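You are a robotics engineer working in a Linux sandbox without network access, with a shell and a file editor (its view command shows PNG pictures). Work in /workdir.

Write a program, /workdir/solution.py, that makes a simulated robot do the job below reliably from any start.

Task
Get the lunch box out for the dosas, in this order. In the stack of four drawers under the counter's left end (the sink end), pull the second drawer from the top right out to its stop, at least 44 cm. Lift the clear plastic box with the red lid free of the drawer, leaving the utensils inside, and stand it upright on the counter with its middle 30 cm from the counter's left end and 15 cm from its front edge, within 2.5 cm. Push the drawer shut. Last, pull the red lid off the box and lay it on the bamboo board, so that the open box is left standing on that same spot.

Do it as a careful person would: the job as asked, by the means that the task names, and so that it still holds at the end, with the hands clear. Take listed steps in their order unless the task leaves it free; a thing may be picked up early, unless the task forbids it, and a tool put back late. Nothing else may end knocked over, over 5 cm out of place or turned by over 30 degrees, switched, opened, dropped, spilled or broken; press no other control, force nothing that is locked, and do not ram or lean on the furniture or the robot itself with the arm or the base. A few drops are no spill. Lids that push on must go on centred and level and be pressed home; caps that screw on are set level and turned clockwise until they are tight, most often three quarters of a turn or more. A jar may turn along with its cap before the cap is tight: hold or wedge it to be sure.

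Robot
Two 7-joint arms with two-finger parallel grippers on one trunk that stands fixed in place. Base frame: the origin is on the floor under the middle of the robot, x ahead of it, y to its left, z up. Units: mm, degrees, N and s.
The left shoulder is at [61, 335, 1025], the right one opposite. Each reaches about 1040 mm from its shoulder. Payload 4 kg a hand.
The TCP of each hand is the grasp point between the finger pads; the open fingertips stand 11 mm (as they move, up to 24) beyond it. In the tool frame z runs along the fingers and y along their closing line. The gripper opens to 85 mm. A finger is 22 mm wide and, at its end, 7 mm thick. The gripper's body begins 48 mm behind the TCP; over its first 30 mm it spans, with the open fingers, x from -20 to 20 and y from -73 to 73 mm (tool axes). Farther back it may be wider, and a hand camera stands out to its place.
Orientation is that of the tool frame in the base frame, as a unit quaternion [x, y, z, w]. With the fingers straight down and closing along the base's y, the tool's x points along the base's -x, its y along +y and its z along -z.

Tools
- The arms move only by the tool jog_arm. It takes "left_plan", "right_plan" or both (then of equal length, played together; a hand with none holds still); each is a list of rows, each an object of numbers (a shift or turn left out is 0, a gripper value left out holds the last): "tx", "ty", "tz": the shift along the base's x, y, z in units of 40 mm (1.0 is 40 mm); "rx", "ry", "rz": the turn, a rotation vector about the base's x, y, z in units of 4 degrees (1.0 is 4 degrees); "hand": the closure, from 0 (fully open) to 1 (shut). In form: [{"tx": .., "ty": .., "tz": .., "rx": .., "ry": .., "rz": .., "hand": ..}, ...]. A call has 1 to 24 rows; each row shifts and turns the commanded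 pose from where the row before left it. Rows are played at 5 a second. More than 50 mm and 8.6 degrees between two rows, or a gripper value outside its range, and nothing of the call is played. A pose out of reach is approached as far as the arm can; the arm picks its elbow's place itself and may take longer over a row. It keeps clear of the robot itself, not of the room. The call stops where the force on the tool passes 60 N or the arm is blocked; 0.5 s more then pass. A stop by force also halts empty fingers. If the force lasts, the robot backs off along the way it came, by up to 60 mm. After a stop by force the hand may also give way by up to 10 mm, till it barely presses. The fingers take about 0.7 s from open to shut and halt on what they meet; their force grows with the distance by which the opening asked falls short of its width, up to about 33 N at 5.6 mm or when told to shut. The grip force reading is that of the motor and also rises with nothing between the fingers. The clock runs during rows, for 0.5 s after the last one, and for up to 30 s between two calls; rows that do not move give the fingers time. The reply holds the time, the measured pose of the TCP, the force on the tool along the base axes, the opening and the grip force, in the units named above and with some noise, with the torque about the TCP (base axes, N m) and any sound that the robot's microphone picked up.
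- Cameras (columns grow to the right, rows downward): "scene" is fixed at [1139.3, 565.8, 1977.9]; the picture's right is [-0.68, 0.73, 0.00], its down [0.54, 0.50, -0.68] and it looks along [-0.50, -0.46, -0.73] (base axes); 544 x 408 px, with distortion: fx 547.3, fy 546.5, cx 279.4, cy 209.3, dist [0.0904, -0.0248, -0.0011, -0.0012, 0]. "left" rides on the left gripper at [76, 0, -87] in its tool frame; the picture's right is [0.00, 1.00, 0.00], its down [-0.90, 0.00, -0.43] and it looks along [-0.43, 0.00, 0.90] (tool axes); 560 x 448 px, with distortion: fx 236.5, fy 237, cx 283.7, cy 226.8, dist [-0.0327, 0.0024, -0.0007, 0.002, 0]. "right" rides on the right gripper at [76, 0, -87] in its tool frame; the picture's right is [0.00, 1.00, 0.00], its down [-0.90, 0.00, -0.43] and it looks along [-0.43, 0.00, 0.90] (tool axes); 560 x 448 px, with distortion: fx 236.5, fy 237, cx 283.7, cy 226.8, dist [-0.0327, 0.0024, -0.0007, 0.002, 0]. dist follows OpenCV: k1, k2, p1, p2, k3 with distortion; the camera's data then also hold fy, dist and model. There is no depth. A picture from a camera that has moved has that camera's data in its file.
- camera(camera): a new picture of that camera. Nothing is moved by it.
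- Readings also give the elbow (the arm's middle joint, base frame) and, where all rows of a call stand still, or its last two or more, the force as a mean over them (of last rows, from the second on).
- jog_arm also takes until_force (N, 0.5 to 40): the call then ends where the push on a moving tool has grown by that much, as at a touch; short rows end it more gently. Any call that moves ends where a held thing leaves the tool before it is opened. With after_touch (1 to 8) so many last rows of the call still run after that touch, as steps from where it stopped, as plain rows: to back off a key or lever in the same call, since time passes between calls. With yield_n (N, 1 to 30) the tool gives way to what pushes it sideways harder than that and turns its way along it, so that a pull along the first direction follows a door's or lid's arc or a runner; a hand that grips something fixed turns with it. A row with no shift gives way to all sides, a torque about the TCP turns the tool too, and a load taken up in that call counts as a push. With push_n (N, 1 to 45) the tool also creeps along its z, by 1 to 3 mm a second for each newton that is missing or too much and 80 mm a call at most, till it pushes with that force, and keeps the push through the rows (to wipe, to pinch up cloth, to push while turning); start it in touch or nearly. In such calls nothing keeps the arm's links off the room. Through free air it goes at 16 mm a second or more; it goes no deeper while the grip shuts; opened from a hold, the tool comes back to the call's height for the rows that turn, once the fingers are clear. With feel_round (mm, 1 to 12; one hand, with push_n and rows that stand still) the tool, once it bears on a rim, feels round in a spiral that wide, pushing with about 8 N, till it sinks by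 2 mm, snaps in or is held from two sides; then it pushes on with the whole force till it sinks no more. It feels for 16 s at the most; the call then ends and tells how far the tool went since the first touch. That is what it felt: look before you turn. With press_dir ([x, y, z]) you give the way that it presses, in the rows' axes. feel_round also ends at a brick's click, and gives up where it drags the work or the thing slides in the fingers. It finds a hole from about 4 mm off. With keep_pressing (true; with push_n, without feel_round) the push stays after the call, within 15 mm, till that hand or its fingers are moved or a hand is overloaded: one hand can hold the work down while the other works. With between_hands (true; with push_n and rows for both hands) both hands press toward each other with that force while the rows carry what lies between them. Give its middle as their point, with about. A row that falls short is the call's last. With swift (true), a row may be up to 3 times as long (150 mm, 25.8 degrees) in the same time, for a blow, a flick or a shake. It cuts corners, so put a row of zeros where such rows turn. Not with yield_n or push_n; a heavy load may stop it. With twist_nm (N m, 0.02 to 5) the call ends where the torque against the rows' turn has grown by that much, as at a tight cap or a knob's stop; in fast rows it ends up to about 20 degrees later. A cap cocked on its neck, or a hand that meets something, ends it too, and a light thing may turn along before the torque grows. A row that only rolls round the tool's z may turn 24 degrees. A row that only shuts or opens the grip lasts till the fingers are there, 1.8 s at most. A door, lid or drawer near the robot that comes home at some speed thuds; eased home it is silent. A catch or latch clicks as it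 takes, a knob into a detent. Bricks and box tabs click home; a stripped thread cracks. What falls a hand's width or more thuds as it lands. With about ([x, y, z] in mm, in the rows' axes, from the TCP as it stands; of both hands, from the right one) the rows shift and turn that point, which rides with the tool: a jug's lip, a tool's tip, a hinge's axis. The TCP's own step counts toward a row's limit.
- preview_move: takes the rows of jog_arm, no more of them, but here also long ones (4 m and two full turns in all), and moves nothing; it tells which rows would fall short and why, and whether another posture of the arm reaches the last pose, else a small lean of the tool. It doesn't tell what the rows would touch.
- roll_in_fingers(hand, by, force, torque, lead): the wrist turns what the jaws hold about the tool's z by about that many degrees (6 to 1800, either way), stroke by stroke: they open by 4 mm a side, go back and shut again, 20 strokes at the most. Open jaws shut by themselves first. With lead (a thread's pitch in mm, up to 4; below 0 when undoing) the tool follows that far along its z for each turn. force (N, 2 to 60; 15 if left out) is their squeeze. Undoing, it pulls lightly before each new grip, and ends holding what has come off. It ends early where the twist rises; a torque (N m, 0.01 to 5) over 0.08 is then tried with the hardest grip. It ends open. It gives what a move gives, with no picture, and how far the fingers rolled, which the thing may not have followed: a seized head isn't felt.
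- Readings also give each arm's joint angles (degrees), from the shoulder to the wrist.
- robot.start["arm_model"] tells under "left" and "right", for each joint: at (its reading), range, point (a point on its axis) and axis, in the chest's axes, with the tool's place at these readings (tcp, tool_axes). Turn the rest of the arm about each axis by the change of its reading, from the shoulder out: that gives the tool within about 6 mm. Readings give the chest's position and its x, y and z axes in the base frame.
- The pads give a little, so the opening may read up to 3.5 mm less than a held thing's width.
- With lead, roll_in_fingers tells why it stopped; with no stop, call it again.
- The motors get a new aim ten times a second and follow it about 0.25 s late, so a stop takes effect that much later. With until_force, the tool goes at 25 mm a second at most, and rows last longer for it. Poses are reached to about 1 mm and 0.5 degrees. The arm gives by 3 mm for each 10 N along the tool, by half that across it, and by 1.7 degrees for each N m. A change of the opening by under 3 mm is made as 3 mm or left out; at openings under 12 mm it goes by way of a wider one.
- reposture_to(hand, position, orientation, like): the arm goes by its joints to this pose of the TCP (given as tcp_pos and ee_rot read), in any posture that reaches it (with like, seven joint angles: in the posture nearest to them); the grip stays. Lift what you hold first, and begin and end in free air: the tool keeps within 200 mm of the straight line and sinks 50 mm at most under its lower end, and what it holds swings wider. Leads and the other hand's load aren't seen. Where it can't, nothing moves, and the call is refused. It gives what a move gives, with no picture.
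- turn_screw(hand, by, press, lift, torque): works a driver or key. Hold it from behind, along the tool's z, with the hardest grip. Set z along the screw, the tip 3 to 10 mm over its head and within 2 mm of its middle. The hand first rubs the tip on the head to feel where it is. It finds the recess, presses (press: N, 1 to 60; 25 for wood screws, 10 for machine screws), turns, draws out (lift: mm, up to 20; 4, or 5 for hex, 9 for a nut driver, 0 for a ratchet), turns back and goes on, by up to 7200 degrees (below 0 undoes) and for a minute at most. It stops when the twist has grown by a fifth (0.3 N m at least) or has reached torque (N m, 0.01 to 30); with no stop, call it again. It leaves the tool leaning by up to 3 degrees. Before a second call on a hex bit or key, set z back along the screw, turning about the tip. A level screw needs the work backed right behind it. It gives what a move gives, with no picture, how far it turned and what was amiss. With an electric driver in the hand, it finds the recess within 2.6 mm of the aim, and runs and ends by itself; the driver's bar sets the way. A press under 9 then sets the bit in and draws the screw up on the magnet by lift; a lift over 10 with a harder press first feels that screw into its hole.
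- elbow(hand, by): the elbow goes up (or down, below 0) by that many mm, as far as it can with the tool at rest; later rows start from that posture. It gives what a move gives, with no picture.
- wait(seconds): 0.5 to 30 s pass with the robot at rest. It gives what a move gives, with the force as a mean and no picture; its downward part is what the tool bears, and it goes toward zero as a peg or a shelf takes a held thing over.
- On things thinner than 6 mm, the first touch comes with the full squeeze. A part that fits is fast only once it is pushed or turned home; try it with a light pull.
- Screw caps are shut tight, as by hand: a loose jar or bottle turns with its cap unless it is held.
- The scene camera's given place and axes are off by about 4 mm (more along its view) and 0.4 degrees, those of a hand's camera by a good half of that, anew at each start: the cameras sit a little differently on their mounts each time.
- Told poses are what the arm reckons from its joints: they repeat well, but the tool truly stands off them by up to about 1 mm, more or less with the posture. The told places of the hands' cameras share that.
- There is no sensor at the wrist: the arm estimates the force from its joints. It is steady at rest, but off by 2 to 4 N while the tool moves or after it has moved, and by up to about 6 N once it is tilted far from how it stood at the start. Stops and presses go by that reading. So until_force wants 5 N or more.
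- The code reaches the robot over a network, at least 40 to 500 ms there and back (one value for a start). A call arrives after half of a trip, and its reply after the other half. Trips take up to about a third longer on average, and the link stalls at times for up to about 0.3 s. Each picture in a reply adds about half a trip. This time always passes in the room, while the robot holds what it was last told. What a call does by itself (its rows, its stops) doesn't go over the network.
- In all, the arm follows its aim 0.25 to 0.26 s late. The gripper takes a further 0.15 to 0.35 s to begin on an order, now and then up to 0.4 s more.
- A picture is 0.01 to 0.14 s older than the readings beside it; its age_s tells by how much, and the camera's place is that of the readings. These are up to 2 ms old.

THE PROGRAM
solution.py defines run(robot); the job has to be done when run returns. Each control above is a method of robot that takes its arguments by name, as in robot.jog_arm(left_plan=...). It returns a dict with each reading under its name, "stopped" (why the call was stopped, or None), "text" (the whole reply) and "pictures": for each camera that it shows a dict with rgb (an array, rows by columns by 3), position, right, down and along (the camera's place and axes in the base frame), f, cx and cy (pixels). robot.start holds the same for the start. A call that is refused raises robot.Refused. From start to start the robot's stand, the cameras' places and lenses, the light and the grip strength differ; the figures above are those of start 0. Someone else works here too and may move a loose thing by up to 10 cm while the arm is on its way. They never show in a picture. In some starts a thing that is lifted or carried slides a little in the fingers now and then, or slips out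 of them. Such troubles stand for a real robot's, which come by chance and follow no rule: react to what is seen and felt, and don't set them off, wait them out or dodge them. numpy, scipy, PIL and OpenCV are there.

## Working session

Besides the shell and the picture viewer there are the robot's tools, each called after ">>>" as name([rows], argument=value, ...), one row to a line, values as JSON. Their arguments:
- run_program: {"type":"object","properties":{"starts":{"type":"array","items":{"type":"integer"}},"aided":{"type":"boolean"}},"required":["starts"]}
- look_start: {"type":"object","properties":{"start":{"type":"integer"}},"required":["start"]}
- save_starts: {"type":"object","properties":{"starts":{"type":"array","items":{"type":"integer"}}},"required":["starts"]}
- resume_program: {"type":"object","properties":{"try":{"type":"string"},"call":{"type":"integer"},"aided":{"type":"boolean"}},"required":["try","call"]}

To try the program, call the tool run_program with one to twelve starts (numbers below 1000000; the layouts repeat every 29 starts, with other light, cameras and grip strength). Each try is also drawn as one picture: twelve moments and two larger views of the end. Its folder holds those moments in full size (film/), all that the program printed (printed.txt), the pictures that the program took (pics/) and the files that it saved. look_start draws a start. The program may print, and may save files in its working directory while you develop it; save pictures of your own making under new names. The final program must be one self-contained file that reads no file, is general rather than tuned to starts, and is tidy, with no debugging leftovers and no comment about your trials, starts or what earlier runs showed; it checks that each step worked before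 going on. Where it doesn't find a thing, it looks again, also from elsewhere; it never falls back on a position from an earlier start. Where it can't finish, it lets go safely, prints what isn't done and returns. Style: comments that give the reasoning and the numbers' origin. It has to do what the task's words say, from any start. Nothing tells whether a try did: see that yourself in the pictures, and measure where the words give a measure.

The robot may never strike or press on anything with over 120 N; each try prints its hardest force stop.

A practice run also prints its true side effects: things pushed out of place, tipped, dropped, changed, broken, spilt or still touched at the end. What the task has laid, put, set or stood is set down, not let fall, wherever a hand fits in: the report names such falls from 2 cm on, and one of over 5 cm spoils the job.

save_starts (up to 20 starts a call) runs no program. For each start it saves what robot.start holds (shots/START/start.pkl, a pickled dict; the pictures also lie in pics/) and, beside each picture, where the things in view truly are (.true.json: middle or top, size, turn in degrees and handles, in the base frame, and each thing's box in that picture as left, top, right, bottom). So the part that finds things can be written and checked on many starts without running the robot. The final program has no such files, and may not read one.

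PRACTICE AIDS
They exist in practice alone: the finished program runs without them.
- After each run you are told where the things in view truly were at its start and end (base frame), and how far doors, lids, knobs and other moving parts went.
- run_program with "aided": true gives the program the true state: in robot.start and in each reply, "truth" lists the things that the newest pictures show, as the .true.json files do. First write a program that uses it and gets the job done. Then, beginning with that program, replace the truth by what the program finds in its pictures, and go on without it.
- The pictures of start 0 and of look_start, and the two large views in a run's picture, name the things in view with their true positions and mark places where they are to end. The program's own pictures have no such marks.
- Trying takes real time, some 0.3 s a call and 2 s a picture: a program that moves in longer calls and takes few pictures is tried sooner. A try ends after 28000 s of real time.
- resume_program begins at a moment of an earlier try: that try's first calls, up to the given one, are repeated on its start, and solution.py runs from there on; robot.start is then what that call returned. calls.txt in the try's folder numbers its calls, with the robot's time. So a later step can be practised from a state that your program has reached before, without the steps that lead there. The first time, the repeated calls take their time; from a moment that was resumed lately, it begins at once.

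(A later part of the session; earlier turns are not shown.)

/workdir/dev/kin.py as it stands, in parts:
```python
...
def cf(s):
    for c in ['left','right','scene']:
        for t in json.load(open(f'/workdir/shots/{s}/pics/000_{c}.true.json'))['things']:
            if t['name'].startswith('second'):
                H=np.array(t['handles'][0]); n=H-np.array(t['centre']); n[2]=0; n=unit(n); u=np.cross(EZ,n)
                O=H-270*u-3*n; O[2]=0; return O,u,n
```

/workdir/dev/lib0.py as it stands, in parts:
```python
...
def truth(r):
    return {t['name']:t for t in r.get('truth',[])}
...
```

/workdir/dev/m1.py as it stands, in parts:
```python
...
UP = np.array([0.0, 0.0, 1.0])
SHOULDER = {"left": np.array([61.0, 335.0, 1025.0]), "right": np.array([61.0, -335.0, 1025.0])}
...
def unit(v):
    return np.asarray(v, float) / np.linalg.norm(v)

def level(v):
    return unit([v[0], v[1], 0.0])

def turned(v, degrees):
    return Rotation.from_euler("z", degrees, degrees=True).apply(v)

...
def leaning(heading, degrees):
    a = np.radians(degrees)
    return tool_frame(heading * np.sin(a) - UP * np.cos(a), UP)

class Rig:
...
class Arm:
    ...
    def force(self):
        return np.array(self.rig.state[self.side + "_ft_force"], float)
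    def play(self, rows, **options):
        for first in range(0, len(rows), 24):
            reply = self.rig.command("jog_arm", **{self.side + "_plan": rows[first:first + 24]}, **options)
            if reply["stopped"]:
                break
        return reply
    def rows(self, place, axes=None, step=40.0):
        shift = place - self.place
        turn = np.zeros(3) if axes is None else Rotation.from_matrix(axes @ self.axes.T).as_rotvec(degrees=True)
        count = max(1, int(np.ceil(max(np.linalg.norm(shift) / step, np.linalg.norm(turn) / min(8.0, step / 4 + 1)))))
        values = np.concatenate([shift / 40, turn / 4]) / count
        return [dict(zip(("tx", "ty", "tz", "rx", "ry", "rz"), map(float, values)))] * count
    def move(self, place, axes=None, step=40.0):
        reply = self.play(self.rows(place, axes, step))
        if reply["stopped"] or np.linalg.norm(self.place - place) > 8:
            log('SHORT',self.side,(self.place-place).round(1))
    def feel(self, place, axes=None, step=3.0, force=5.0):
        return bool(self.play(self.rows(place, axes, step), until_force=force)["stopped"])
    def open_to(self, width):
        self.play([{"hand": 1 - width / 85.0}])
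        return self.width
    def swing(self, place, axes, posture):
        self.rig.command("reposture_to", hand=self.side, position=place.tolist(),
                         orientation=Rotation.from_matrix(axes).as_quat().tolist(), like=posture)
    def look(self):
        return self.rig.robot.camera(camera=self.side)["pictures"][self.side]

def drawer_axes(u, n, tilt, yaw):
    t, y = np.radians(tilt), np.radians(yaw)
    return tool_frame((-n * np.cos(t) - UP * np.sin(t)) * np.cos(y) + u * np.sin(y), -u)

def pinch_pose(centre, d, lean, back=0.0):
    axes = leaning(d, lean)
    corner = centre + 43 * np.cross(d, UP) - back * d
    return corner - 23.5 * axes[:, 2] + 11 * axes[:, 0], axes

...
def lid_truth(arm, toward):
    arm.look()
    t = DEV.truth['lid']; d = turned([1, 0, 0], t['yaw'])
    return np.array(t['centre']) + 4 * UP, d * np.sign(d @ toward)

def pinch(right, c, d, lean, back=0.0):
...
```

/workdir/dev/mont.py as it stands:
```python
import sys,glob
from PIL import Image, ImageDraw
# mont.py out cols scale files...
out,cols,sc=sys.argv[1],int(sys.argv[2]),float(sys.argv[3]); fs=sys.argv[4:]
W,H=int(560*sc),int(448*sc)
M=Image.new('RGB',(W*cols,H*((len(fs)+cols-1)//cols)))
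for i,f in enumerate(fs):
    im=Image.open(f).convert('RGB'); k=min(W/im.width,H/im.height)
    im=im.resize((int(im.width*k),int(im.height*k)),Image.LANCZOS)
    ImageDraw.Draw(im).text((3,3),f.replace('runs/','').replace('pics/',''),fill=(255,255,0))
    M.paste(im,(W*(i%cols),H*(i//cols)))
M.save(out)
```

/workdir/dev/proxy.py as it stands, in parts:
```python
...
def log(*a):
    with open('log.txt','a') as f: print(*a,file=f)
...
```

```bash
cd /workdir; cut -c1-190 runs/013_start4/log.txt | grep -v "camera"; echo; tail -42 runs/013_start19/log.txt | cut -c1-190
```

```text
1 t1  L [342.1, 156.6, 1180.1] F [0.8, 0.5, 0.1] w 85.1 q [32, 3, 0, 79, 0, 98, 149] 
2 t9 swing:76 L [479.6, 449.7, 1099.8] F [-2.4, -0.1, 1.9] w 85.1 q [79, -56, 63, 110, 41, 55, 11] 
3 t11  R [445.1, -111.9, 1200.0] F [-0.9, 0.5, -0.6] w 85.1 q [14, 22, -28, 54, 10, 107, 143] 
4 t17 swing:76 R [650.1, -200.4, 1169.9] F [-1.0, 2.5, -2.1] w 85.1 q [-36, 32, -61, 70, 5, 60, 36] 
6 t20  R [621.7, -8.5, 1110.1] F [-0.2, 1.4, -2.4] w 85.1 q [-10, 31, -51, 79, 14, 42, 16] 
8 t22  R [692.4, 114.8, 1080.2] F [-1.0, 0.2, -2.7] w 85.1 q [13, 46, -40, 54, 21, 49, 10] 
10 t25  R [457.0, 56.7, 1129.1] F [1.3, 3.0, -2.1] w 85.1 q [-3, 12, -52, 96, 8, 36, 2] 
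11 t33 swing:76 L [407.0, 285.7, 900.5] F [0.5, 1.2, 1.0] w 85.1 q [-85, 59, -73, 143, -1, 0, -14] 
12 t35  L [452.5, 262.6, 799.2] F [-1.6, 0.7, 1.4] w 85.1 q [-69, 75, -57, 140, 5, -18, -7] 
14 t38  L [476.2, 243.6, 639.8] F [-0.2, 1.0, 0.7] w 85.1 q [-75, 110, -46, 121, 27, -13, 6] 
16 t40 open_to:73 L [476.3, 243.7, 640.1] F [-0.1, 1.1, 0.6] w 34.6 q [-75, 110, -46, 121, 27, -13, 6] 
17 t42  L [621.3, 210.5, 703.7] F [-1.2, 1.7, 1.1] w 34.6 q [-45, 87, -56, 90, 6, 24, -14] 
19 t45  L [634.5, 170.2, 676.4] F [0.1, -0.4, -0.4] w 34.6 q [-40, 91, -56, 86, 6, 22, -14] 
20 t47 feel:71 L [639.6, 142.3, 657.5] F [-0.5, 1.4, -0.2] w 34.6 q [-36, 93, -55, 85, 5, 19, -14] {'until_force': 6}
21 t49 open_to:73 L [639.9, 142.7, 657.0] F [-1.4, 2.3, -0.2] w 11.5 q [-36, 93, -55, 85, 5, 18, -14] 
22 t54  L [292.9, 413.1, 657.4] F [4.2, 1.3, 0.8] w 11.5 q [-96, 86, -40, 114, 19, 37, 13] {'yield_n': 8}
23 t56 feel:71 L [274.6, 427.5, 657.4] F [1.8, 0.7, 1.6] w 11.5 q [-98, 86, -39, 113, 19, 40, 15] {'until_force': 15}
      ! ["stopped in row 8 (left hand): the force on the tool changed by as much as was asked; the commanded pose now lies on the row's line, as far along as the tool got"]
travel 463.2008131278062
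24 t58  L [274.6, 427.5, 657.4] F [-1.0, 1.8, 1.6] w 11.5 q [-98, 86, -39, 113, 19, 40, 15] 
25 t60 open_to:73 R [456.9, 56.7, 1129.2] F [-1.1, 1.8, -1.5] w 33.6 q [-3, 12, -52, 96, 8, 36, 3] 
26 t61  R [349.4, 178.4, 1050.4] F [0.6, 2.1, -2.5] w 33.6 q [38, 20, -35, 95, 35, 38, -38] 
27 t63  R [360.7, 194.9, 940.3] F [-0.3, 1.0, -1.3] w 33.6 q [49, 29, -20, 103, 50, 22, -55] 
29 t65  R [377.4, 284.4, 808.7] F [0.2, 0.9, -1.7] w 33.6 q [56, 51, -17, 86, 54, 23, -58] 
lean 22
31 t68 pinch:104 R [479.5, 345.1, 765.8] F [-0.6, 0.0, 0.2] w 33.6 q [49, 72, -32, 44, 42, 50, -25] 
33 t69 pinch:107 R [479.3, 345.8, 720.5] F [-0.3, 0.3, -0.3] w 33.6 q [50, 76, -30, 44, 43, 46, -27] 
34 t73 feel:71>pinch:108 R [481.0, 346.5, 706.0] F [-0.3, 0.0, 0.4] w 33.6 q [50, 77, -30, 44, 43, 44, -27] {'until_force': 5.0}
      ! ["stopped in row 12 (right hand): the force on the tool changed by as much as was asked; the commanded pose now lies on the row's line, as far along as the tool got"]
touch error [1.3 0.9 0.1]
35 t74 pinch:111 R [480.1, 345.5, 706.9] F [-0.3, 1.1, -1.9] w 33.6 q [50, 77, -30, 44, 43, 44, -27] 
36 t75 open_to:73>pinch:112 R [480.2, 345.7, 707.4] F [-0.4, 1.2, -1.9] w 12.2 q [50, 77, -29, 44, 43, 44, -27] 
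38 t78  R [480.1, 346.0, 747.2] F [0.0, 0.9, -3.0] w 12.2 q [50, 73, -30, 44, 42, 48, -26] 
40 t80  R [478.8, 345.6, 836.9] F [0.4, 0.8, -2.1] w 12.2 q [50, 67, -32, 42, 38, 56, -23] 
41 t83  R [529.5, 192.5, 1026.0] F [1.0, 2.5, -1.9] w 12.2 q [31, 46, -40, 54, 32, 67, -11] 
43 t87  R [745.1, -21.2, 1019.3] F [0.0, -0.4, -2.6] w 12.2 q [23, 55, -23, 31, 32, 78, -38] 
45 t91 feel:71 R [746.6, -21.8, 990.5] F [-0.7, 0.0, 1.3] w 12.2 q [22, 55, -22, 36, 32, 74, -40] {'until_force': 5.0}
      ! ["stopped in row 12 (right hand): the force on the tool changed by as much as was asked; the commanded pose now lies on the row's line, as far along as the tool got"]
set error [ 0.8 -0.1  1.6]
46 t92 open_to:73 R [746.6, -21.7, 990.6] F [-0.7, 0.0, 1.4] w 33.9 q [22, 55, -22, 36, 32, 74, -40] 
47 t93  R [726.1, -21.4, 1034.9] F [-0.5, 0.9, -1.5] w 33.9 q [23, 51, -22, 36, 31, 78, -40] 
49 t96  R [637.2, 26.8, 1095.4] F [0.5, 0.4, -2.2] w 33.9 q [32, 37, -20, 55, 35, 72, -54] 
goal error [ 0.7 -1.4  0. ]
51 t99  R [547.4, -152.6, 1178.7] F [0.6, 0.8, -1.1] w 33.9 q [36, 19, -10, 73, 43, 84, -85] 
53 t105  L [615.6, 161.1, 657.0] F [-2.5, 1.6, -0.3] w 11.5 q [-40, 93, -54, 89, 1, 18, -7] {'yield_n': 8}
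54 t108 feel:71 L [639.5, 142.1, 657.0] F [-2.3, 1.2, 0.7] w 11.5 q [-36, 93, -54, 85, 0, 18, -8] {'until_force': 12}
      ! ['heard: click', "stopped in row 13 (left hand): the force on the tool changed by as much as was asked; the commanded pose now lies on the row's line, as far along as the tool got"]
shut error -0.0528800555940664
55 t110 open_to:73 L [640.2, 143.4, 657.5] F [0.6, 0.4, -0.4] w 34.6 q [-36, 93, -54, 85, 0, 18, -8] 
56 t112  L [618.2, 212.3, 708.2] F [0.0, 0.2, 0.7] w 34.6 q [-45, 86, -54, 91, 0, 24, -8] 
58 t115  L [476.6, 245.7, 640.0] F [0.2, 2.7, 1.2] w 34.6 q [-77, 112, -48, 121, 20, -12, 14] 
60 t118  L [452.0, 262.2, 799.9] F [-0.9, 2.0, -0.8] w 34.6 q [-70, 76, -58, 140, -2, -18, -1] 
drawer -0.0
62 t120  L [452.3, 377.5, 1049.5] F [0.2, 0.7, 0.3] w 34.6 q [-101, 43, -86, 117, -14, 41, -14] 
63 t122 open_to:73 L [453.0, 377.2, 1049.8] F [-0.2, 0.6, 0.4] w 85.1 q [-101, 43, -86, 117, -14, 40, -14] 
64 t132 swing:76 L [487.4, 33.7, 1073.2] F [-0.2, 2.3, 2.1] w 85.1 q [89, 17, 31, 126, -83, -45, 41] 
65 t134  R [636.0, 26.1, 1092.9] F [-1.0, 0.0, -1.8] w 33.9 q [32, 37, -19, 56, 35, 71, -54] 
lean 22
67 t137 pinch:104 R [720.4, -21.4, 1049.7] F [0.6, -0.1, -1.6] w 33.9 q [24, 50, -20, 35, 29, 79, -39] 
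69 t139 pinch:107 R [722.1, -22.7, 1001.9] F [-0.7, 0.7, -0.7] w 33.9 q [23, 50, -22, 43, 32, 72, -42] 
70 t142 feel:71>pinch:108 R [721.2, -21.9, 989.3] F [-0.7, -0.2, 0.5] w 33.9 q [22, 50, -22, 45, 31, 70, -44] {'until_force': 5.0}
      ! ["stopped in row 11 (right hand): the force on the tool changed by as much as was asked; the commanded pose now lies on the row's line, as far along as the tool got"]
touch error [ 0.  -0.2  0.4]
71 t143 pinch:111 R [721.3, -21.8, 990.0] F [-0.5, -0.1, -0.3] w 33.9 q [22, 50, -22, 45, 31, 70, -44] 
72 t145 open_to:73>pinch:112 R [721.3, -21.9, 990.7] F [-0.5, 0.2, -0.1] w 12.2 q [22, 50, -22, 45, 31, 70, -44] 
74 t147  L [597.7, 27.7, 946.0] F [-1.5, 1.4, 1.3] w 85.1 q [68, 41, 26, 120, -51, -41, 6] 
76 t149  L [636.9, 25.8, 923.5] F [-1.1, 1.2, 2.8] w 85.1 q [62, 45, 26, 115, -47, -39, 4] 
77 t151 feel:71 L [656.5, 24.6, 922.4] F [-0.8, 0.6, 1.8] w 85.1 q [60, 46, 25, 112, -45, -38, 4] {'until_force': 6}
78 t154 feel:71 L [697.5, 23.4, 921.6] F [-0.5, 1.1, 1.3] w 85.1 q [57, 49, 26, 106, -44, -34, 4] {'until_force': 6}
hold error [0.4 0.8 0.2]
79 t156 open_to:73 L [696.8, 22.8, 921.9] F [-1.6, -0.2, 1.5] w 77.4 q [57, 49, 26, 106, -44, -34, 4] 
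81 t159  L [697.6, 22.5, 921.5] F [-9.0, 2.9, 19.4] w 77.4 q [56, 49, 25, 106, -43, -36, 3] {'push_n': 20}
82 t161  R [721.7, -21.7, 990.9] F [3.4, 2.4, -4.2] w 12.2 q [22, 50, -22, 45, 31, 70, -44] 
   L [697.8  22.4 921.5] [-8.2  2.1 20.7]
84 t164  R [721.9, -21.9, 990.7] F [4.3, 2.3, -8.6] w 12.2 q [22, 51, -22, 44, 31, 71, -43] 
   L [697.9  22.2 921.5] [-8.2  1.9 20.4]
86 t167  R [721.3, -22.6, 991.5] F [5.9, 2.7, -12.6] w 12.2 q [23, 51, -21, 44, 31, 71, -43] 
   L [697.9  21.3 921.6] [-7.9  1.6 20.1]
88 t170  R [721.6, -22.7, 993.1] F [4.8, 1.1, -14.7] w 12.2 q [23, 51, -21, 43, 31, 72, -43] 
   L [698.1  20.5 922.1] [-7.1  0.6 20.3]
90 t173  R [721.4, -22.4, 993.6] F [4.9, 0.8, -15.0] w 12.2 q [23, 52, -21, 42, 31, 73, -42] 
   L [698.2  20.5 922.3] [-7.1  0.6 20.3]
92 t177  R [722.2, -23.5, 992.5] F [4.2, 1.3, -3.2] w 12.2 q [23, 52, -21, 40, 30, 74, -41] 
      ! ['stops so far: 1', 'stopped in row 10 (right hand): the arm was blocked; the commanded pose is now the measured one']
   L [698.5  20.2 921.9] [-5.5 -0.9 19.3]
94 t180  R [721.7, -22.7, 993.4] F [3.8, 2.7, -11.6] w 12.2 q [23, 52, -21, 40, 30, 75, -41] 
      ! ['stops so far: 1']
   L [698.4  20.3 922. ] [-6.  -0.4 19.7]
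96 t184  R [721.4, -22.4, 993.9] F [5.0, 2.6, -14.4] w 12.2 q [24, 53, -21, 38, 30, 76, -41] 
      ! ['stops so far: 1']
   L [698.3  20.3 922.3] [-7.2  0.5 20.1]
98 t188  R [721.3, -22.4, 994.3] F [5.2, 2.7, -14.2] w 12.2 q [24, 54, -21, 36, 30, 78, -40] 
      ! ['stops so far: 1']
   L [698.2  20.2 922.4] [-7.3  0.5 20.2]
100 t193  R [722.1, -23.1, 994.2] F [3.4, 1.3, -3.4] w 12.2 q [24, 55, -20, 34, 29, 80, -39] 
      ! ['stops so far: 2', 'stopped in row 14 (right hand): the arm was blocked; the commanded pose is now the measured one']
   L [698.6  19.9 922.1] [-6.2 -1.3 19.8]
102 t197  R [722.3, -22.2, 994.6] F [3.7, 2.7, -12.9] w 12.2 q [25, 56, -20, 32, 29, 82, -38] 
      ! ['stops so far: 2']
   L [698.7  20.1 922.2] [-6.9 -0.3 19.8]
104 t202  R [722.6, -22.0, 994.9] F [3.7, 2.0, -12.4] w 12.2 q [25, 57, -20, 28, 29, 84, -37] 
      ! ['stops so far: 2']
   L [698.8  20.1 922.3] [-6.6 -0.4 20. ]
106 t204  R [723.2, -22.3, 994.8] F [2.6, 1.5, -4.4] w 12.2 q [27, 61, -19, 19, 28, 91, -33] 
      ! ['stops so far: 3', 'stopped in row 4 (right hand): the arm was blocked; the commanded pose is now the measured one']
SHORT right [  0.6  -0.3 -28. ]
109 t207 open_to:73 L [699.2, 21.2, 916.7] F [-1.6, -2.2, 14.8] w 85.1 q [57, 49, 26, 104, -46, -32, 6] 
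      ! ['stops so far: 3']
110 t209  L [641.2, 28.4, 914.6] F [3.1, 3.3, 8.4] w 85.1 q [62, 47, 25, 114, -46, -42, 2] 
      ! ['stops so far: 3']
111 t212  L [536.2, 30.2, 968.2] F [-1.1, 2.7, 1.1] w 85.1 q [76, 35, 27, 127, -60, -44, 10] 
      ! ['stops so far: 3']
SHORT left [-5.1 -3.4 -6.4]
113 t215  R [542.2, -211.8, 1026.1] F [0.5, 1.6, -1.9] w 12.2 q [1, 16, -23, 98, 22, 51, -42] 
      ! ['stops so far: 3']
115 t218  R [508.2, -362.0, 1126.6] F [-0.7, 0.7, -2.0] w 12.2 q [-17, 4, -17, 92, 6, 62, -14] 
      ! ['stops so far: 3']
117 t222  R [680.4, -513.5, 983.9] F [0.2, -0.7, -0.5] w 0.0 q [-25, 35, -14, 75, 8, 50, -1] 
      ! ['stops so far: 3', 'stopped in row 11 (right hand): the held thing left the tool; the commanded pose is now the measured one']
SHORT right [-0.3  0.8 -2. ]
119 t225 feel:71 R [680.1, -514.6, 968.1] F [-0.7, -0.5, 0.3] w 0.0 q [-25, 36, -13, 76, 8, 47, -1] {'until_force': 5.0}
      ! ['stops so far: 3', "stopped in row 7 (right hand): the force on the tool changed by as much as was asked; the commanded pose now lies on the row's line, as far along as the tool got
lay error [-0.6 -0.3 12.2]
120 t226 open_to:73 R [680.2, -514.6, 968.5] F [-0.6, -0.4, 0.5] w 33.9 q [-25, 36, -13, 76, 8, 47, -1] 
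      ! ['stops so far: 3']
121 t228  R [680.3, -514.0, 1019.4] F [1.1, 1.3, -1.6] w 33.9 q [-25, 33, -14, 70, 8, 55, 0] 
      ! ['stops so far: 3']
122 t230  R [605.6, -453.9, 1098.2] F [-0.6, 0.7, -1.4] w 33.9 q [-25, 14, -15, 89, 6, 48, -4] 
      ! ['stops so far: 3']
124 t232  L [546.5, 32.3, 1113.2] F [0.5, 1.8, 0.9] w 85.1 q [84, 16, 37, 116, -86, -36, 53] 
      ! ['stops so far: 3']

77 t140 feel:71 L [724.9, -131.4, 920.6] F [-1.7, -0.1, -2.0] w 85.2 q [56, 55, 21, 86, -43, -25, 14] {'until_force': 6}
78 t143 feel:71 L [764.2, -142.8, 921.9] F [0.7, -0.6, -2.3] w 85.2 q [54, 58, 23, 78, -46, -20, 16] {'until_force': 6}
hold error [1.  0.6 0.3]
79 t145 open_to:73 L [763.7, -142.9, 921.9] F [0.7, -1.6, -2.9] w 77.6 q [54, 58, 23, 78, -46, -20, 16] 
80 camera left look:79 [('lid', [811.0, -158.0, 959.0], 163.0, 0, None)]
81 t148  L [764.7, -143.6, 921.8] F [-8.4, 3.0, 19.7] w 77.6 q [54, 59, 22, 78, -44, -23, 15] {'push_n': 20}
82 t149  R [775.9, -192.8, 991.0] F [4.4, -0.1, -2.9] w 12.0 q [8, 50, -22, 46, 32, 70, -44] 
   L [ 764.9 -143.8  921.7] [-7.9  2.6 19.6]
83 camera left look:79 [('lid', [812.0, -159.0, 960.0], 163.0, 0, None)]
84 t152  R [776.1, -193.0, 991.1] F [5.8, 0.6, -6.4] w 12.0 q [8, 50, -22, 45, 32, 70, -44] 
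   L [ 765.2 -144.   921.6] [-7.2  2.1 18.5]
85 camera left look:79 [('lid', [812.0, -159.0, 960.0], 163.0, 0, None)]
86 t154  R [776.0, -193.7, 992.2] F [6.4, 0.2, -10.9] w 12.0 q [8, 51, -22, 45, 32, 71, -44] 
   L [ 765.6 -145.4  921.8] [-6.8  3.1 19. ]
87 camera left look:79 [('lid', [812.0, -160.0, 961.0], 162.0, 1, None)]
88 t157  R [774.8, -192.2, 1008.8] F [-0.7, 0.6, -1.3] w 12.0 q [8, 50, -23, 43, 32, 73, -43] 
      ! ['heard: pop']
   L [ 766.3 -145.6  921.1] [-4.3 -0.3 19.2]
89 camera left look:79 [('food box', [813.0, -161.0, 930.0], 163.0, 0, None), ('lid', [811.0, -158.0, 979.0], 162.0, 2, None)]
90 t160  R [775.7, -192.2, 1022.9] F [-0.9, 0.7, 1.0] w 12.0 q [9, 50, -23, 40, 32, 75, -42] 
91 camera left look:79 [('food box', [814.0, -161.0, 930.0], 163.0, 0, None), ('lid', [812.0, -158.0, 993.0], 162.0, 2, None)]
92 camera right look:79 [('food box', [814.0, -161.0, 930.0], 163.0, 0, None), ('lid', [812.0, -158.0, 993.0], 162.0, 2, None)]
93 t162 open_to:73 L [767.0, -146.5, 915.5] F [5.1, -3.2, 17.0] w 85.2 q [54, 59, 24, 76, -48, -17, 17] 
94 t164  L [714.2, -126.3, 914.1] F [8.7, -3.0, 10.6] w 84.8 q [55, 55, 18, 90, -40, -31, 10] 
95 t166  L [611.3, -96.3, 956.7] F [0.6, 0.0, -1.7] w 85.2 q [64, 42, 19, 108, -44, -36, 12] 
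SHORT left [ -7.3   0.8 -17.4]
96 camera left look:79 [('food box', [814.0, -161.0, 930.0], 163.0, 0, None), ('lid', [812.0, -158.0, 992.0], 162.0, 2, None)]
97 t170  R [558.0, -336.7, 1026.1] F [-0.4, 0.3, 0.3] w 12.0 q [-15, 16, -26, 98, 23, 51, -42] 
98 camera right look:79 [('food box', [814.0, -161.0, 930.0], 163.0, 0, None), ('lid', [596.0, -306.0, 994.0], 158.0, 1, None), ('bamboo board', [661.0, -634.0, 909.0], -141.0, 0, None)]
99 t173  R [489.9, -475.4, 1127.1] F [1.2, -0.6, -0.5] w 12.0 q [-34, 4, -20, 92, 6, 63, -13] 
100 camera right look:79 [('food box', [814.0, -161.0, 930.0], 163.0, 0, None), ('lid', [530.0, -447.0, 1092.0], 154.0, 4, None), ('bamboo board', [661.0, -634.0, 909.0], -141.0, 0, None)]
101 t176  R [624.0, -664.0, 985.8] F [-0.2, 0.3, 1.2] w 12.0 q [-41, 36, -16, 73, 11, 51, -2] 
102 camera right look:79 [('food box', [814.0, -161.0, 930.0], 163.0, 0, None), ('lid', [664.0, -635.0, 950.0], 154.0, 5, None), ('bamboo board', [661.0, -634.0, 909.0], -141.0, 0, None)]
103 t179 feel:71 R [624.0, -663.5, 968.2] F [0.1, 0.0, 2.1] w 12.0 q [-40, 37, -16, 75, 11, 48, -3] {'until_force': 5.0}
      ! ["stopped in row 8 (right hand): the force on the tool changed by as much as was asked; the commanded pose now lies on the row's line, as far along as the tool got"]
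lay error [ 0.2  0.2 12.3]
104 t180 open_to:73 R [624.1, -663.5, 968.2] F [0.5, -0.2, 1.5] w 33.6 q [-40, 37, -16, 75, 11, 48, -3] 
105 t182  R [623.7, -664.0, 1017.4] F [1.3, 0.3, -1.2] w 33.6 q [-40, 35, -16, 69, 10, 56, -2] 
106 t184  R [565.5, -586.7, 1098.7] F [0.7, 0.1, 0.6] w 33.6 q [-40, 16, -18, 87, 8, 49, -6] 
107 camera right look:79 [('food box', [814.0, -161.0, 930.0], 163.0, 0, None), ('lid', [665.0, -635.0, 936.0], 154.0, 0, None), ('bamboo board', [661.0, -634.0, 909.0], -141.0, 0, None)]
108 t186  L [619.7, -99.8, 1113.1] F [2.0, 0.1, -3.0] w 85.2 q [80, 31, 44, 98, -79, -12, 51] 
109 camera left look:79 [('food box', [814.0, -161.0, 930.0], 163.0, 0, None), ('lid', [665.0, -635.0, 936.0], 154.0, 0, None), ('bamboo board', [661.0, -634.0, 909.0], -141.0, 0, None)]
```

View /workdir/runs/013_start19/film.png

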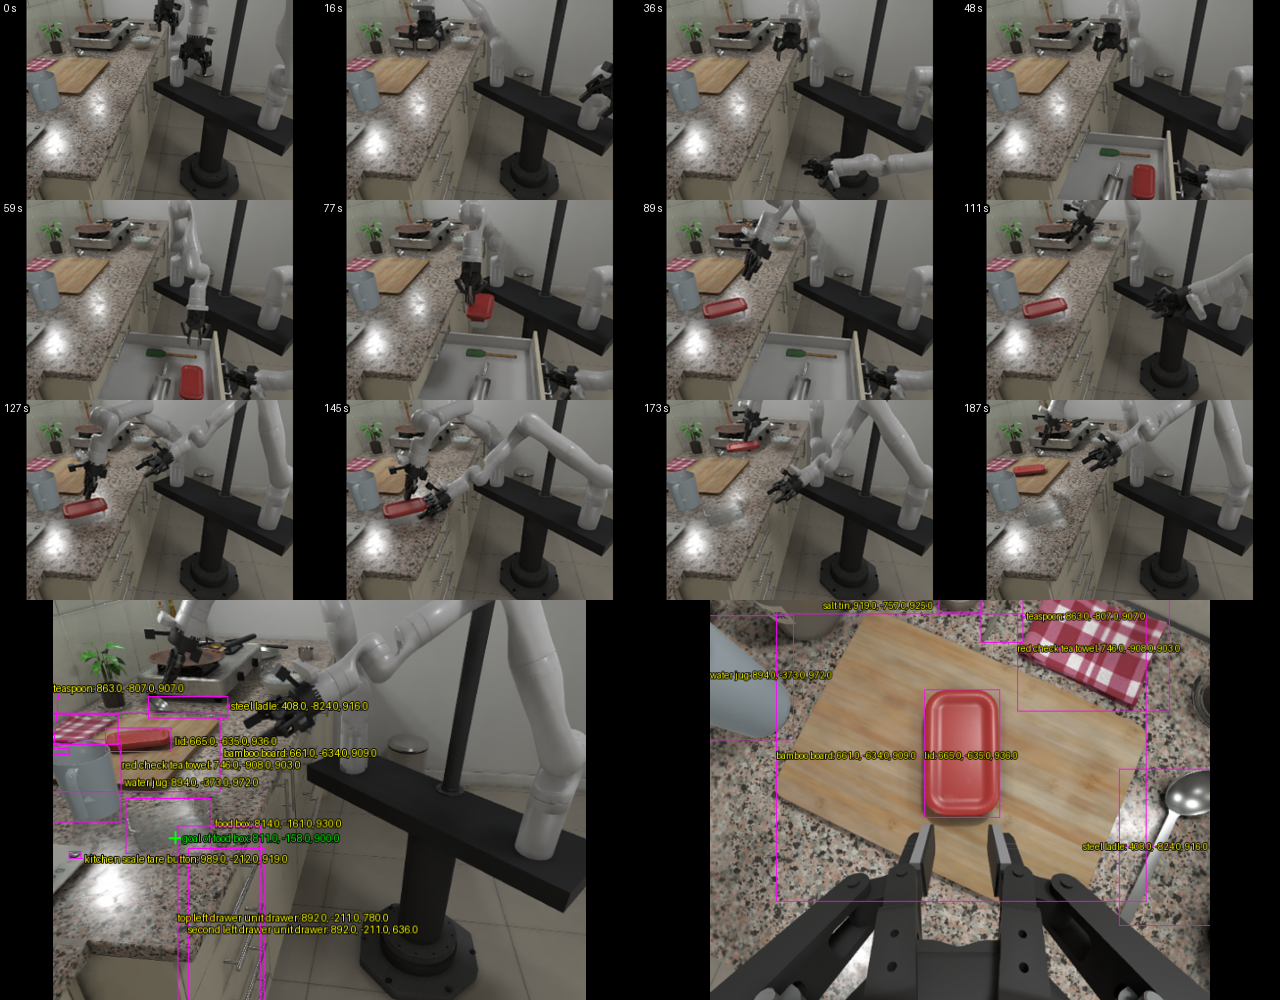

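```bash
cd /workdir; ls runs/013_start4/film runs/013_start4/pics | tr '\n' ' '; python3 dev/mont.py /tmp/a.png 3 1.1 runs/013_start4/film/*0[2345]* runs/013_start4/pics/028_right.png runs/013_start4/pics/105_left.png; grep -A3 pull runs/005_start4/log.txt runs/005_start4/printed.txt 2>/dev/null| cut -c1-250 | head
```

```text
runs/013_start4/film: 00_0s.png 01_22s.png 02_40s.png 03_60s.png 04_73s.png 05_91s.png 06_105s.png 07_132s.png 08_147s.png 09_177s.png 10_202s.png 11_232s.png  runs/013_start4/pics: 000_left.json 000_left.png 000_right.json 000_right.png 000_scene.json 000_scene.png 007_right.json 007_right.png 009_right.json 009_right.png 011_right.json 011_right.png 017_left.json 017_left.png 019_left.json 019_left.png 023_left.json 023_left.png 036_right.json 036_right.png 039_right.json 039_right.png 041_right.json 041_right.png 047_right.json 047_right.png 049_right.json 049_right.png 053_right.json 053_right.png 056_right.json 056_right.png 061_right.json 061_right.png 063_right.json 063_right.png 066_right.json 066_right.png 073_left.json 073_left.png 075_left.json 075_left.png 077_left.json 077_left.png 084_right.json 084_right.png 086_right.json 086_right.png 092_right.json 092_right.png 095_left.json 095_left.png 101_left.json 101_left.png 104_left.json 104_left.png 106_left.json 106_left.png 109_left.json 109_left.png 111_left.json 111_left.png 113_left.json 113_left.png 116_left.json 116_left.png 118_left.json 118_left.png 120_left.json 120_left.png 123_left.json 123_left.png 125_left.json 125_left.png 127_left.json 127_left.png 130_left.json 130_left.png 132_left.json 132_left.png 133_right.json 133_right.png 137_left.json 137_left.png 140_right.json 140_right.png 142_right.json 142_right.png 144_right.json 144_right.png 150_right.json 150_right.png 152_left.json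 152_left.png runs/005_start4/printed.txt:pull t 18.9 left [331.7, 383.5, 655.6] F [4.5, 3.0, 0.6] T [-0.34, -0.03, -0.34] w 11.5 30.9 q [-112.0, 99.3, -35.8, 131.6, 171.8, 0.4, 56.7] el [-101.9, 712.9, 960.0] STOP None []
runs/005_start4/printed.txt-     ["left hand out of reach, approached as far as the arm can: row 20 (row 20: the arm would meet the robot's body; short by 8.0 mm and 0.0 degrees)", "left joints allow a turn about the tool's z of: [120.0, -310.0]"]
runs/005_start4/printed.txt:pull t 19.9 left [331.6, 383.5, 655.7] F [3.8, 2.6, 0.5] T [-0.12, -0.18, -0.1] w 11.5 30.6 q [-112.0, 99.3, -35.8, 131.7, 171.9, 0.7, 56.7] el [-101.9, 712.9, 960.0] STOP None []
runs/005_start4/printed.txt-     ["left hand out of reach, approached as far as the arm can: row 1 (row 1: the arm would meet the robot's body; short by 10.0 mm and 0.0 degrees)", "left joints allow a turn about the tool's z of: [120.0, -310.0]"]
runs/005_start4/printed.txt-look t 22.2 right [368.4, 189.2, 1019.6] F [0.2, -0.6, 0.0] T [0.08, 0.14, 0.07] w 85.1 0.1 q [46.5, 47.7, -36.8, 45.5, 26.2, 93.0, 160.2] el [277.0, -111.0, 1311.1] STOP None []
runs/005_start4/printed.txt-     ["right joints allow a turn about the tool's z of: [360.0, -20.0]"]Traceback (most recent call last):
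  File "/workdir/dev/mont.py", line 8, in <module>
    im=Image.open(f).convert('RGB'); k=min(W/im.width,H/im.height)
       ~~~~~~~~~~^^^
    fp = builtins.open(filename, "rb")
FileNotFoundError: [Errno 2] No such file or directory: 'runs/013_start4/pics/028_right.png'
```

View /tmp/a.png

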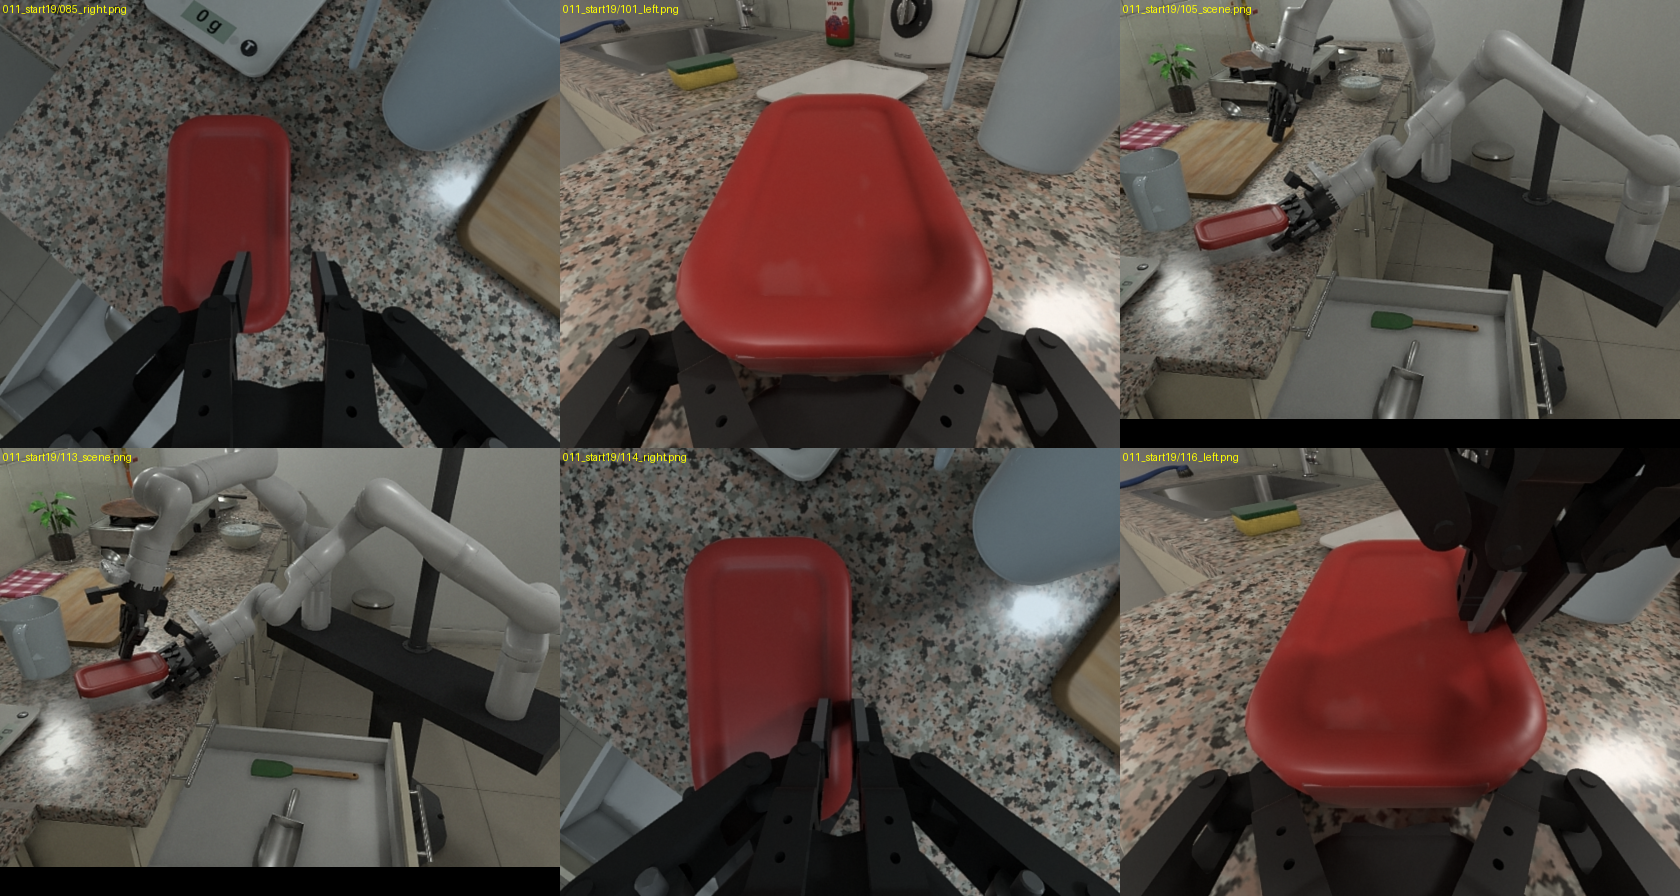

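```bash
cd /workdir; python3 dev/mont.py /tmp/a.png 3 1.1 runs/013_start4/film/0[3459]_* runs/013_start4/pics/036_right.png runs/013_start4/pics/116_left.png; sed -n 20,36p runs/013_start4/calls.txt | cut -c1-150
```

```text
20 47.4 s jog_arm
21 48.8 s jog_arm
22 54.1 s jog_arm
23 56.5 s jog_arm
24 57.5 s jog_arm
25 59.6 s jog_arm
26 61.4 s jog_arm
27 62.9 s jog_arm
28 63.2 s camera
29 65.2 s jog_arm
30 65.6 s camera
31 67.5 s jog_arm
32 67.8 s camera
33 69.4 s jog_arm
34 72.7 s jog_arm
35 73.7 s jog_arm
36 75.2 s jog_arm
```

View /tmp/a.png

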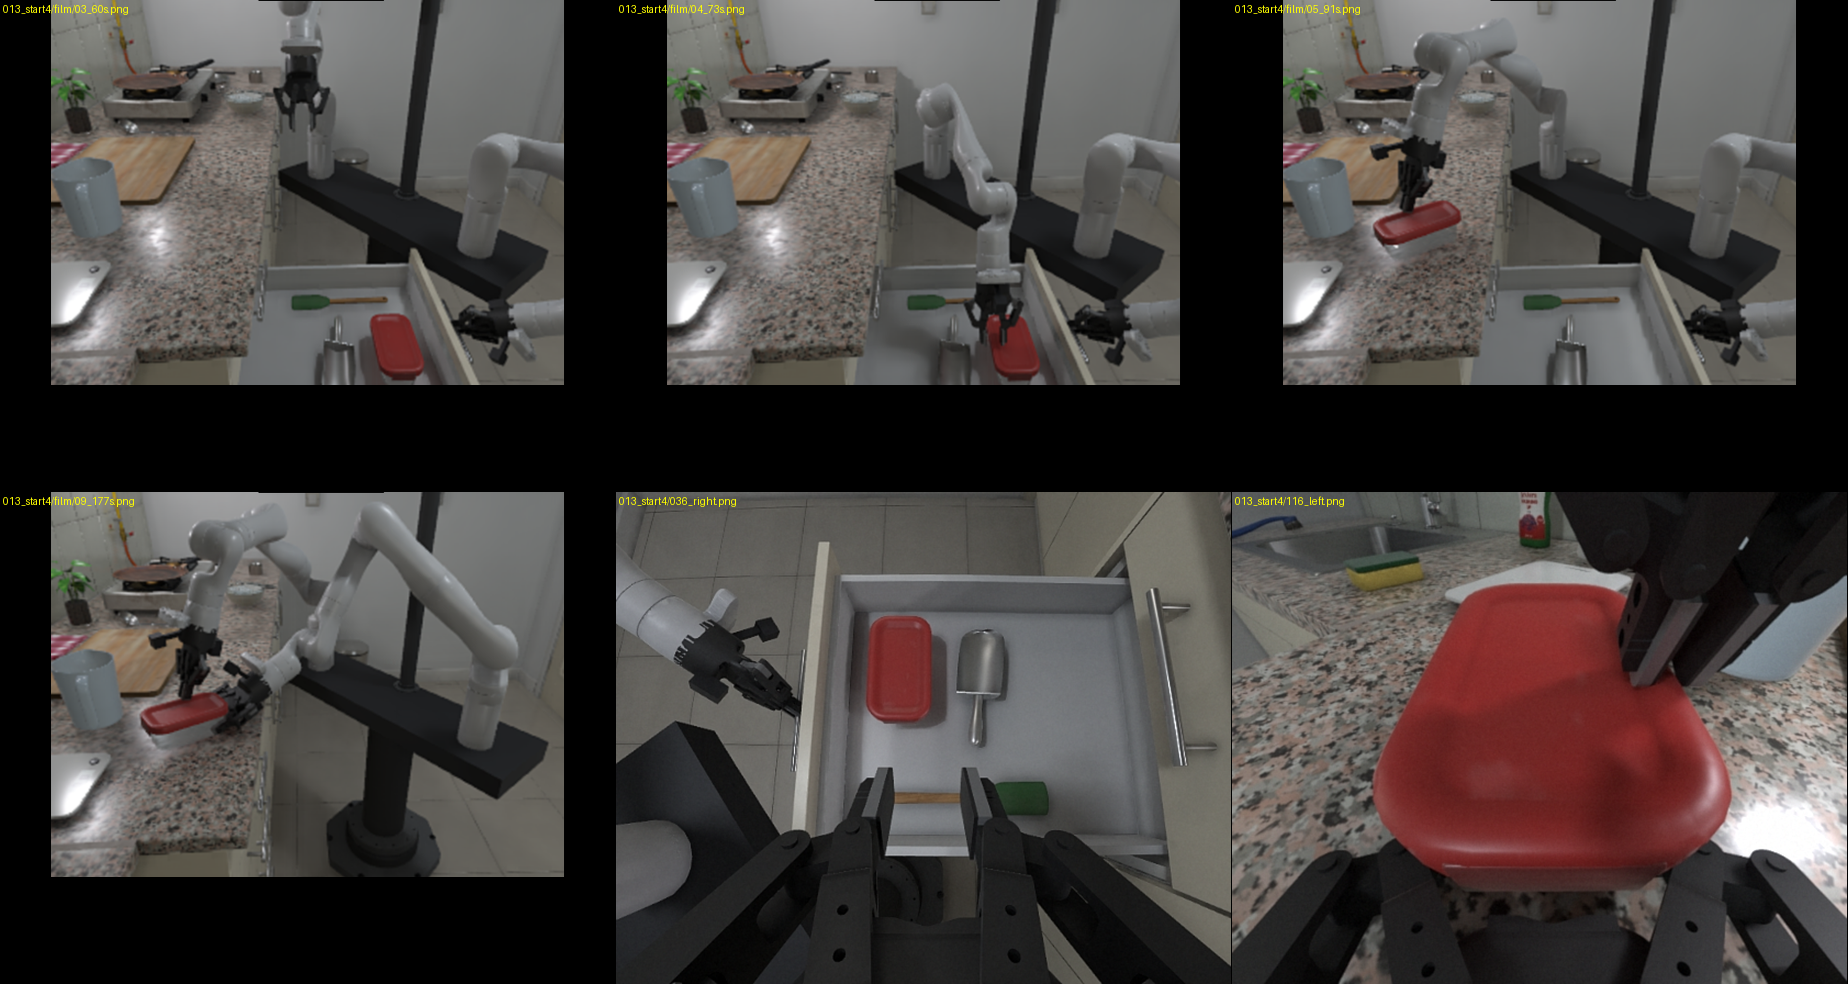

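```bash
cd /workdir
python3 - <<'E'
import sys; sys.path.insert(0,'dev')
from kin import *
O,u,n=cf(4); x=(O+505*u+(463-15)*n)[0]; print(x)
print([round((x-(cf(s)[0]+505*cf(s)[1])[0])/cf(s)[2][0]+15) for s in range(29)])
E
sed -n '1,/^def run/p' dev/m1.py | head -n -1 > dev/base1.py
cat > dev/e1.py <<'E'
BACK=25
def run(robot):
    rig = Rig(robot); left, right = rig.left, rig.right
    T = DEV.truth['second left drawer unit drawer']
    H = np.array(T['handles'][0]); n = level(H - np.array(T['centre'])); u = np.cross(UP, n)
    O = H - 270 * u - 3 * n; O[2] = 0
    P = lambda a, b, z: O + a * u + b * n + z * UP
    X = np.array([1.0, 0, 0])
    left.swing(P(300, 280, 950), drawer_axes(u, n, 35, 10), [-45, 65, -55, 130, 10, -20, -23])
    right.swing(P(450,100,1130), leaning(-u, 40), [20, 20, -10, 90, 10, 40, -20])
    R = drawer_axes(u, n, 40, 28); z = R[:, 2]; z0 = unit(z - u * (z @ u))
    left.open_to(34)
    left.move(H - 140 * z, R)
    left.move(H - 7 * z0, R,step=20)
    left.open_to(0)
    shut = left.place
    left.play(left.rows(shut + 400 * n, step=20), yield_n=8)
    left.open_to(34); left.move(left.place-70*z); left.move(P(100, 400, 1050)); left.open_to(85)
    right.open_to(34)
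    right.move(P(400, 200, 940), leaning(-u, 35)); c, d = lid_truth(right, -u)
    G = P(500, -140, 963); gd = turned(level(G - SHOULDER['right']), -30)
    lean=22
    c, d = pinch(right, c, d, lean)
    right.move(right.place + 130 * UP, step=20)
    right.move(*pinch_pose(P(300, 170, 1000), d, lean), step=25)
    p, R = pinch_pose(G, gd, lean)
    right.move(p + 30 * UP, R, step=25)
    right.feel(p - 10 * UP, R)
    right.open_to(34)
    right.move(right.place + 60 * UP)
    c, d = lid_truth(right, gd)
    RL = leaning(d, 68)
    left.swing(c - 200 * d + 100 * UP+100*np.cross(UP,d), RL, [75, 30, 32, 113, -65, -31, 30])
    log('MARK',DEV.n)
    c, d = pinch(right, c, d, lean, BACK)
    hold = c - 50 * d - 42 * UP; RL = leaning(d, 68)
    left.move(hold - 90 * d + 25 * UP, RL)
    left.move(hold - 60 * d + 3 * UP, RL, step=20)
    left.feel(hold, RL, step=5, force=6)
    left.open_to(0)
    left.play([{}] * 8, push_n=30, press_dir=[0, 0, -1], keep_pressing=True)
    F=[]
    for k in range(22):
        r = right.play([{'tz': 1 / 40}] * 2 + [{}] * 2)
        F.append(round(-right.force[2]))
        if 'pop' in r['text'] or right.width < 5 or r['stopped']: break
    print('F',F,'pop' in r['text'],right.width)
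    right.look()
E
cat dev/base1.py dev/e1.py dev/proxy.py > solution.py
```

```text
148.49354060081208
[574, 485, 530, 531, 463, 481, 553, 471, 484, 587, 583, 466, 561, 543, 511, 628, 540, 531, 550, 666, 539, 516, 640, 503, 581, 477, 470, 493, 527]
```

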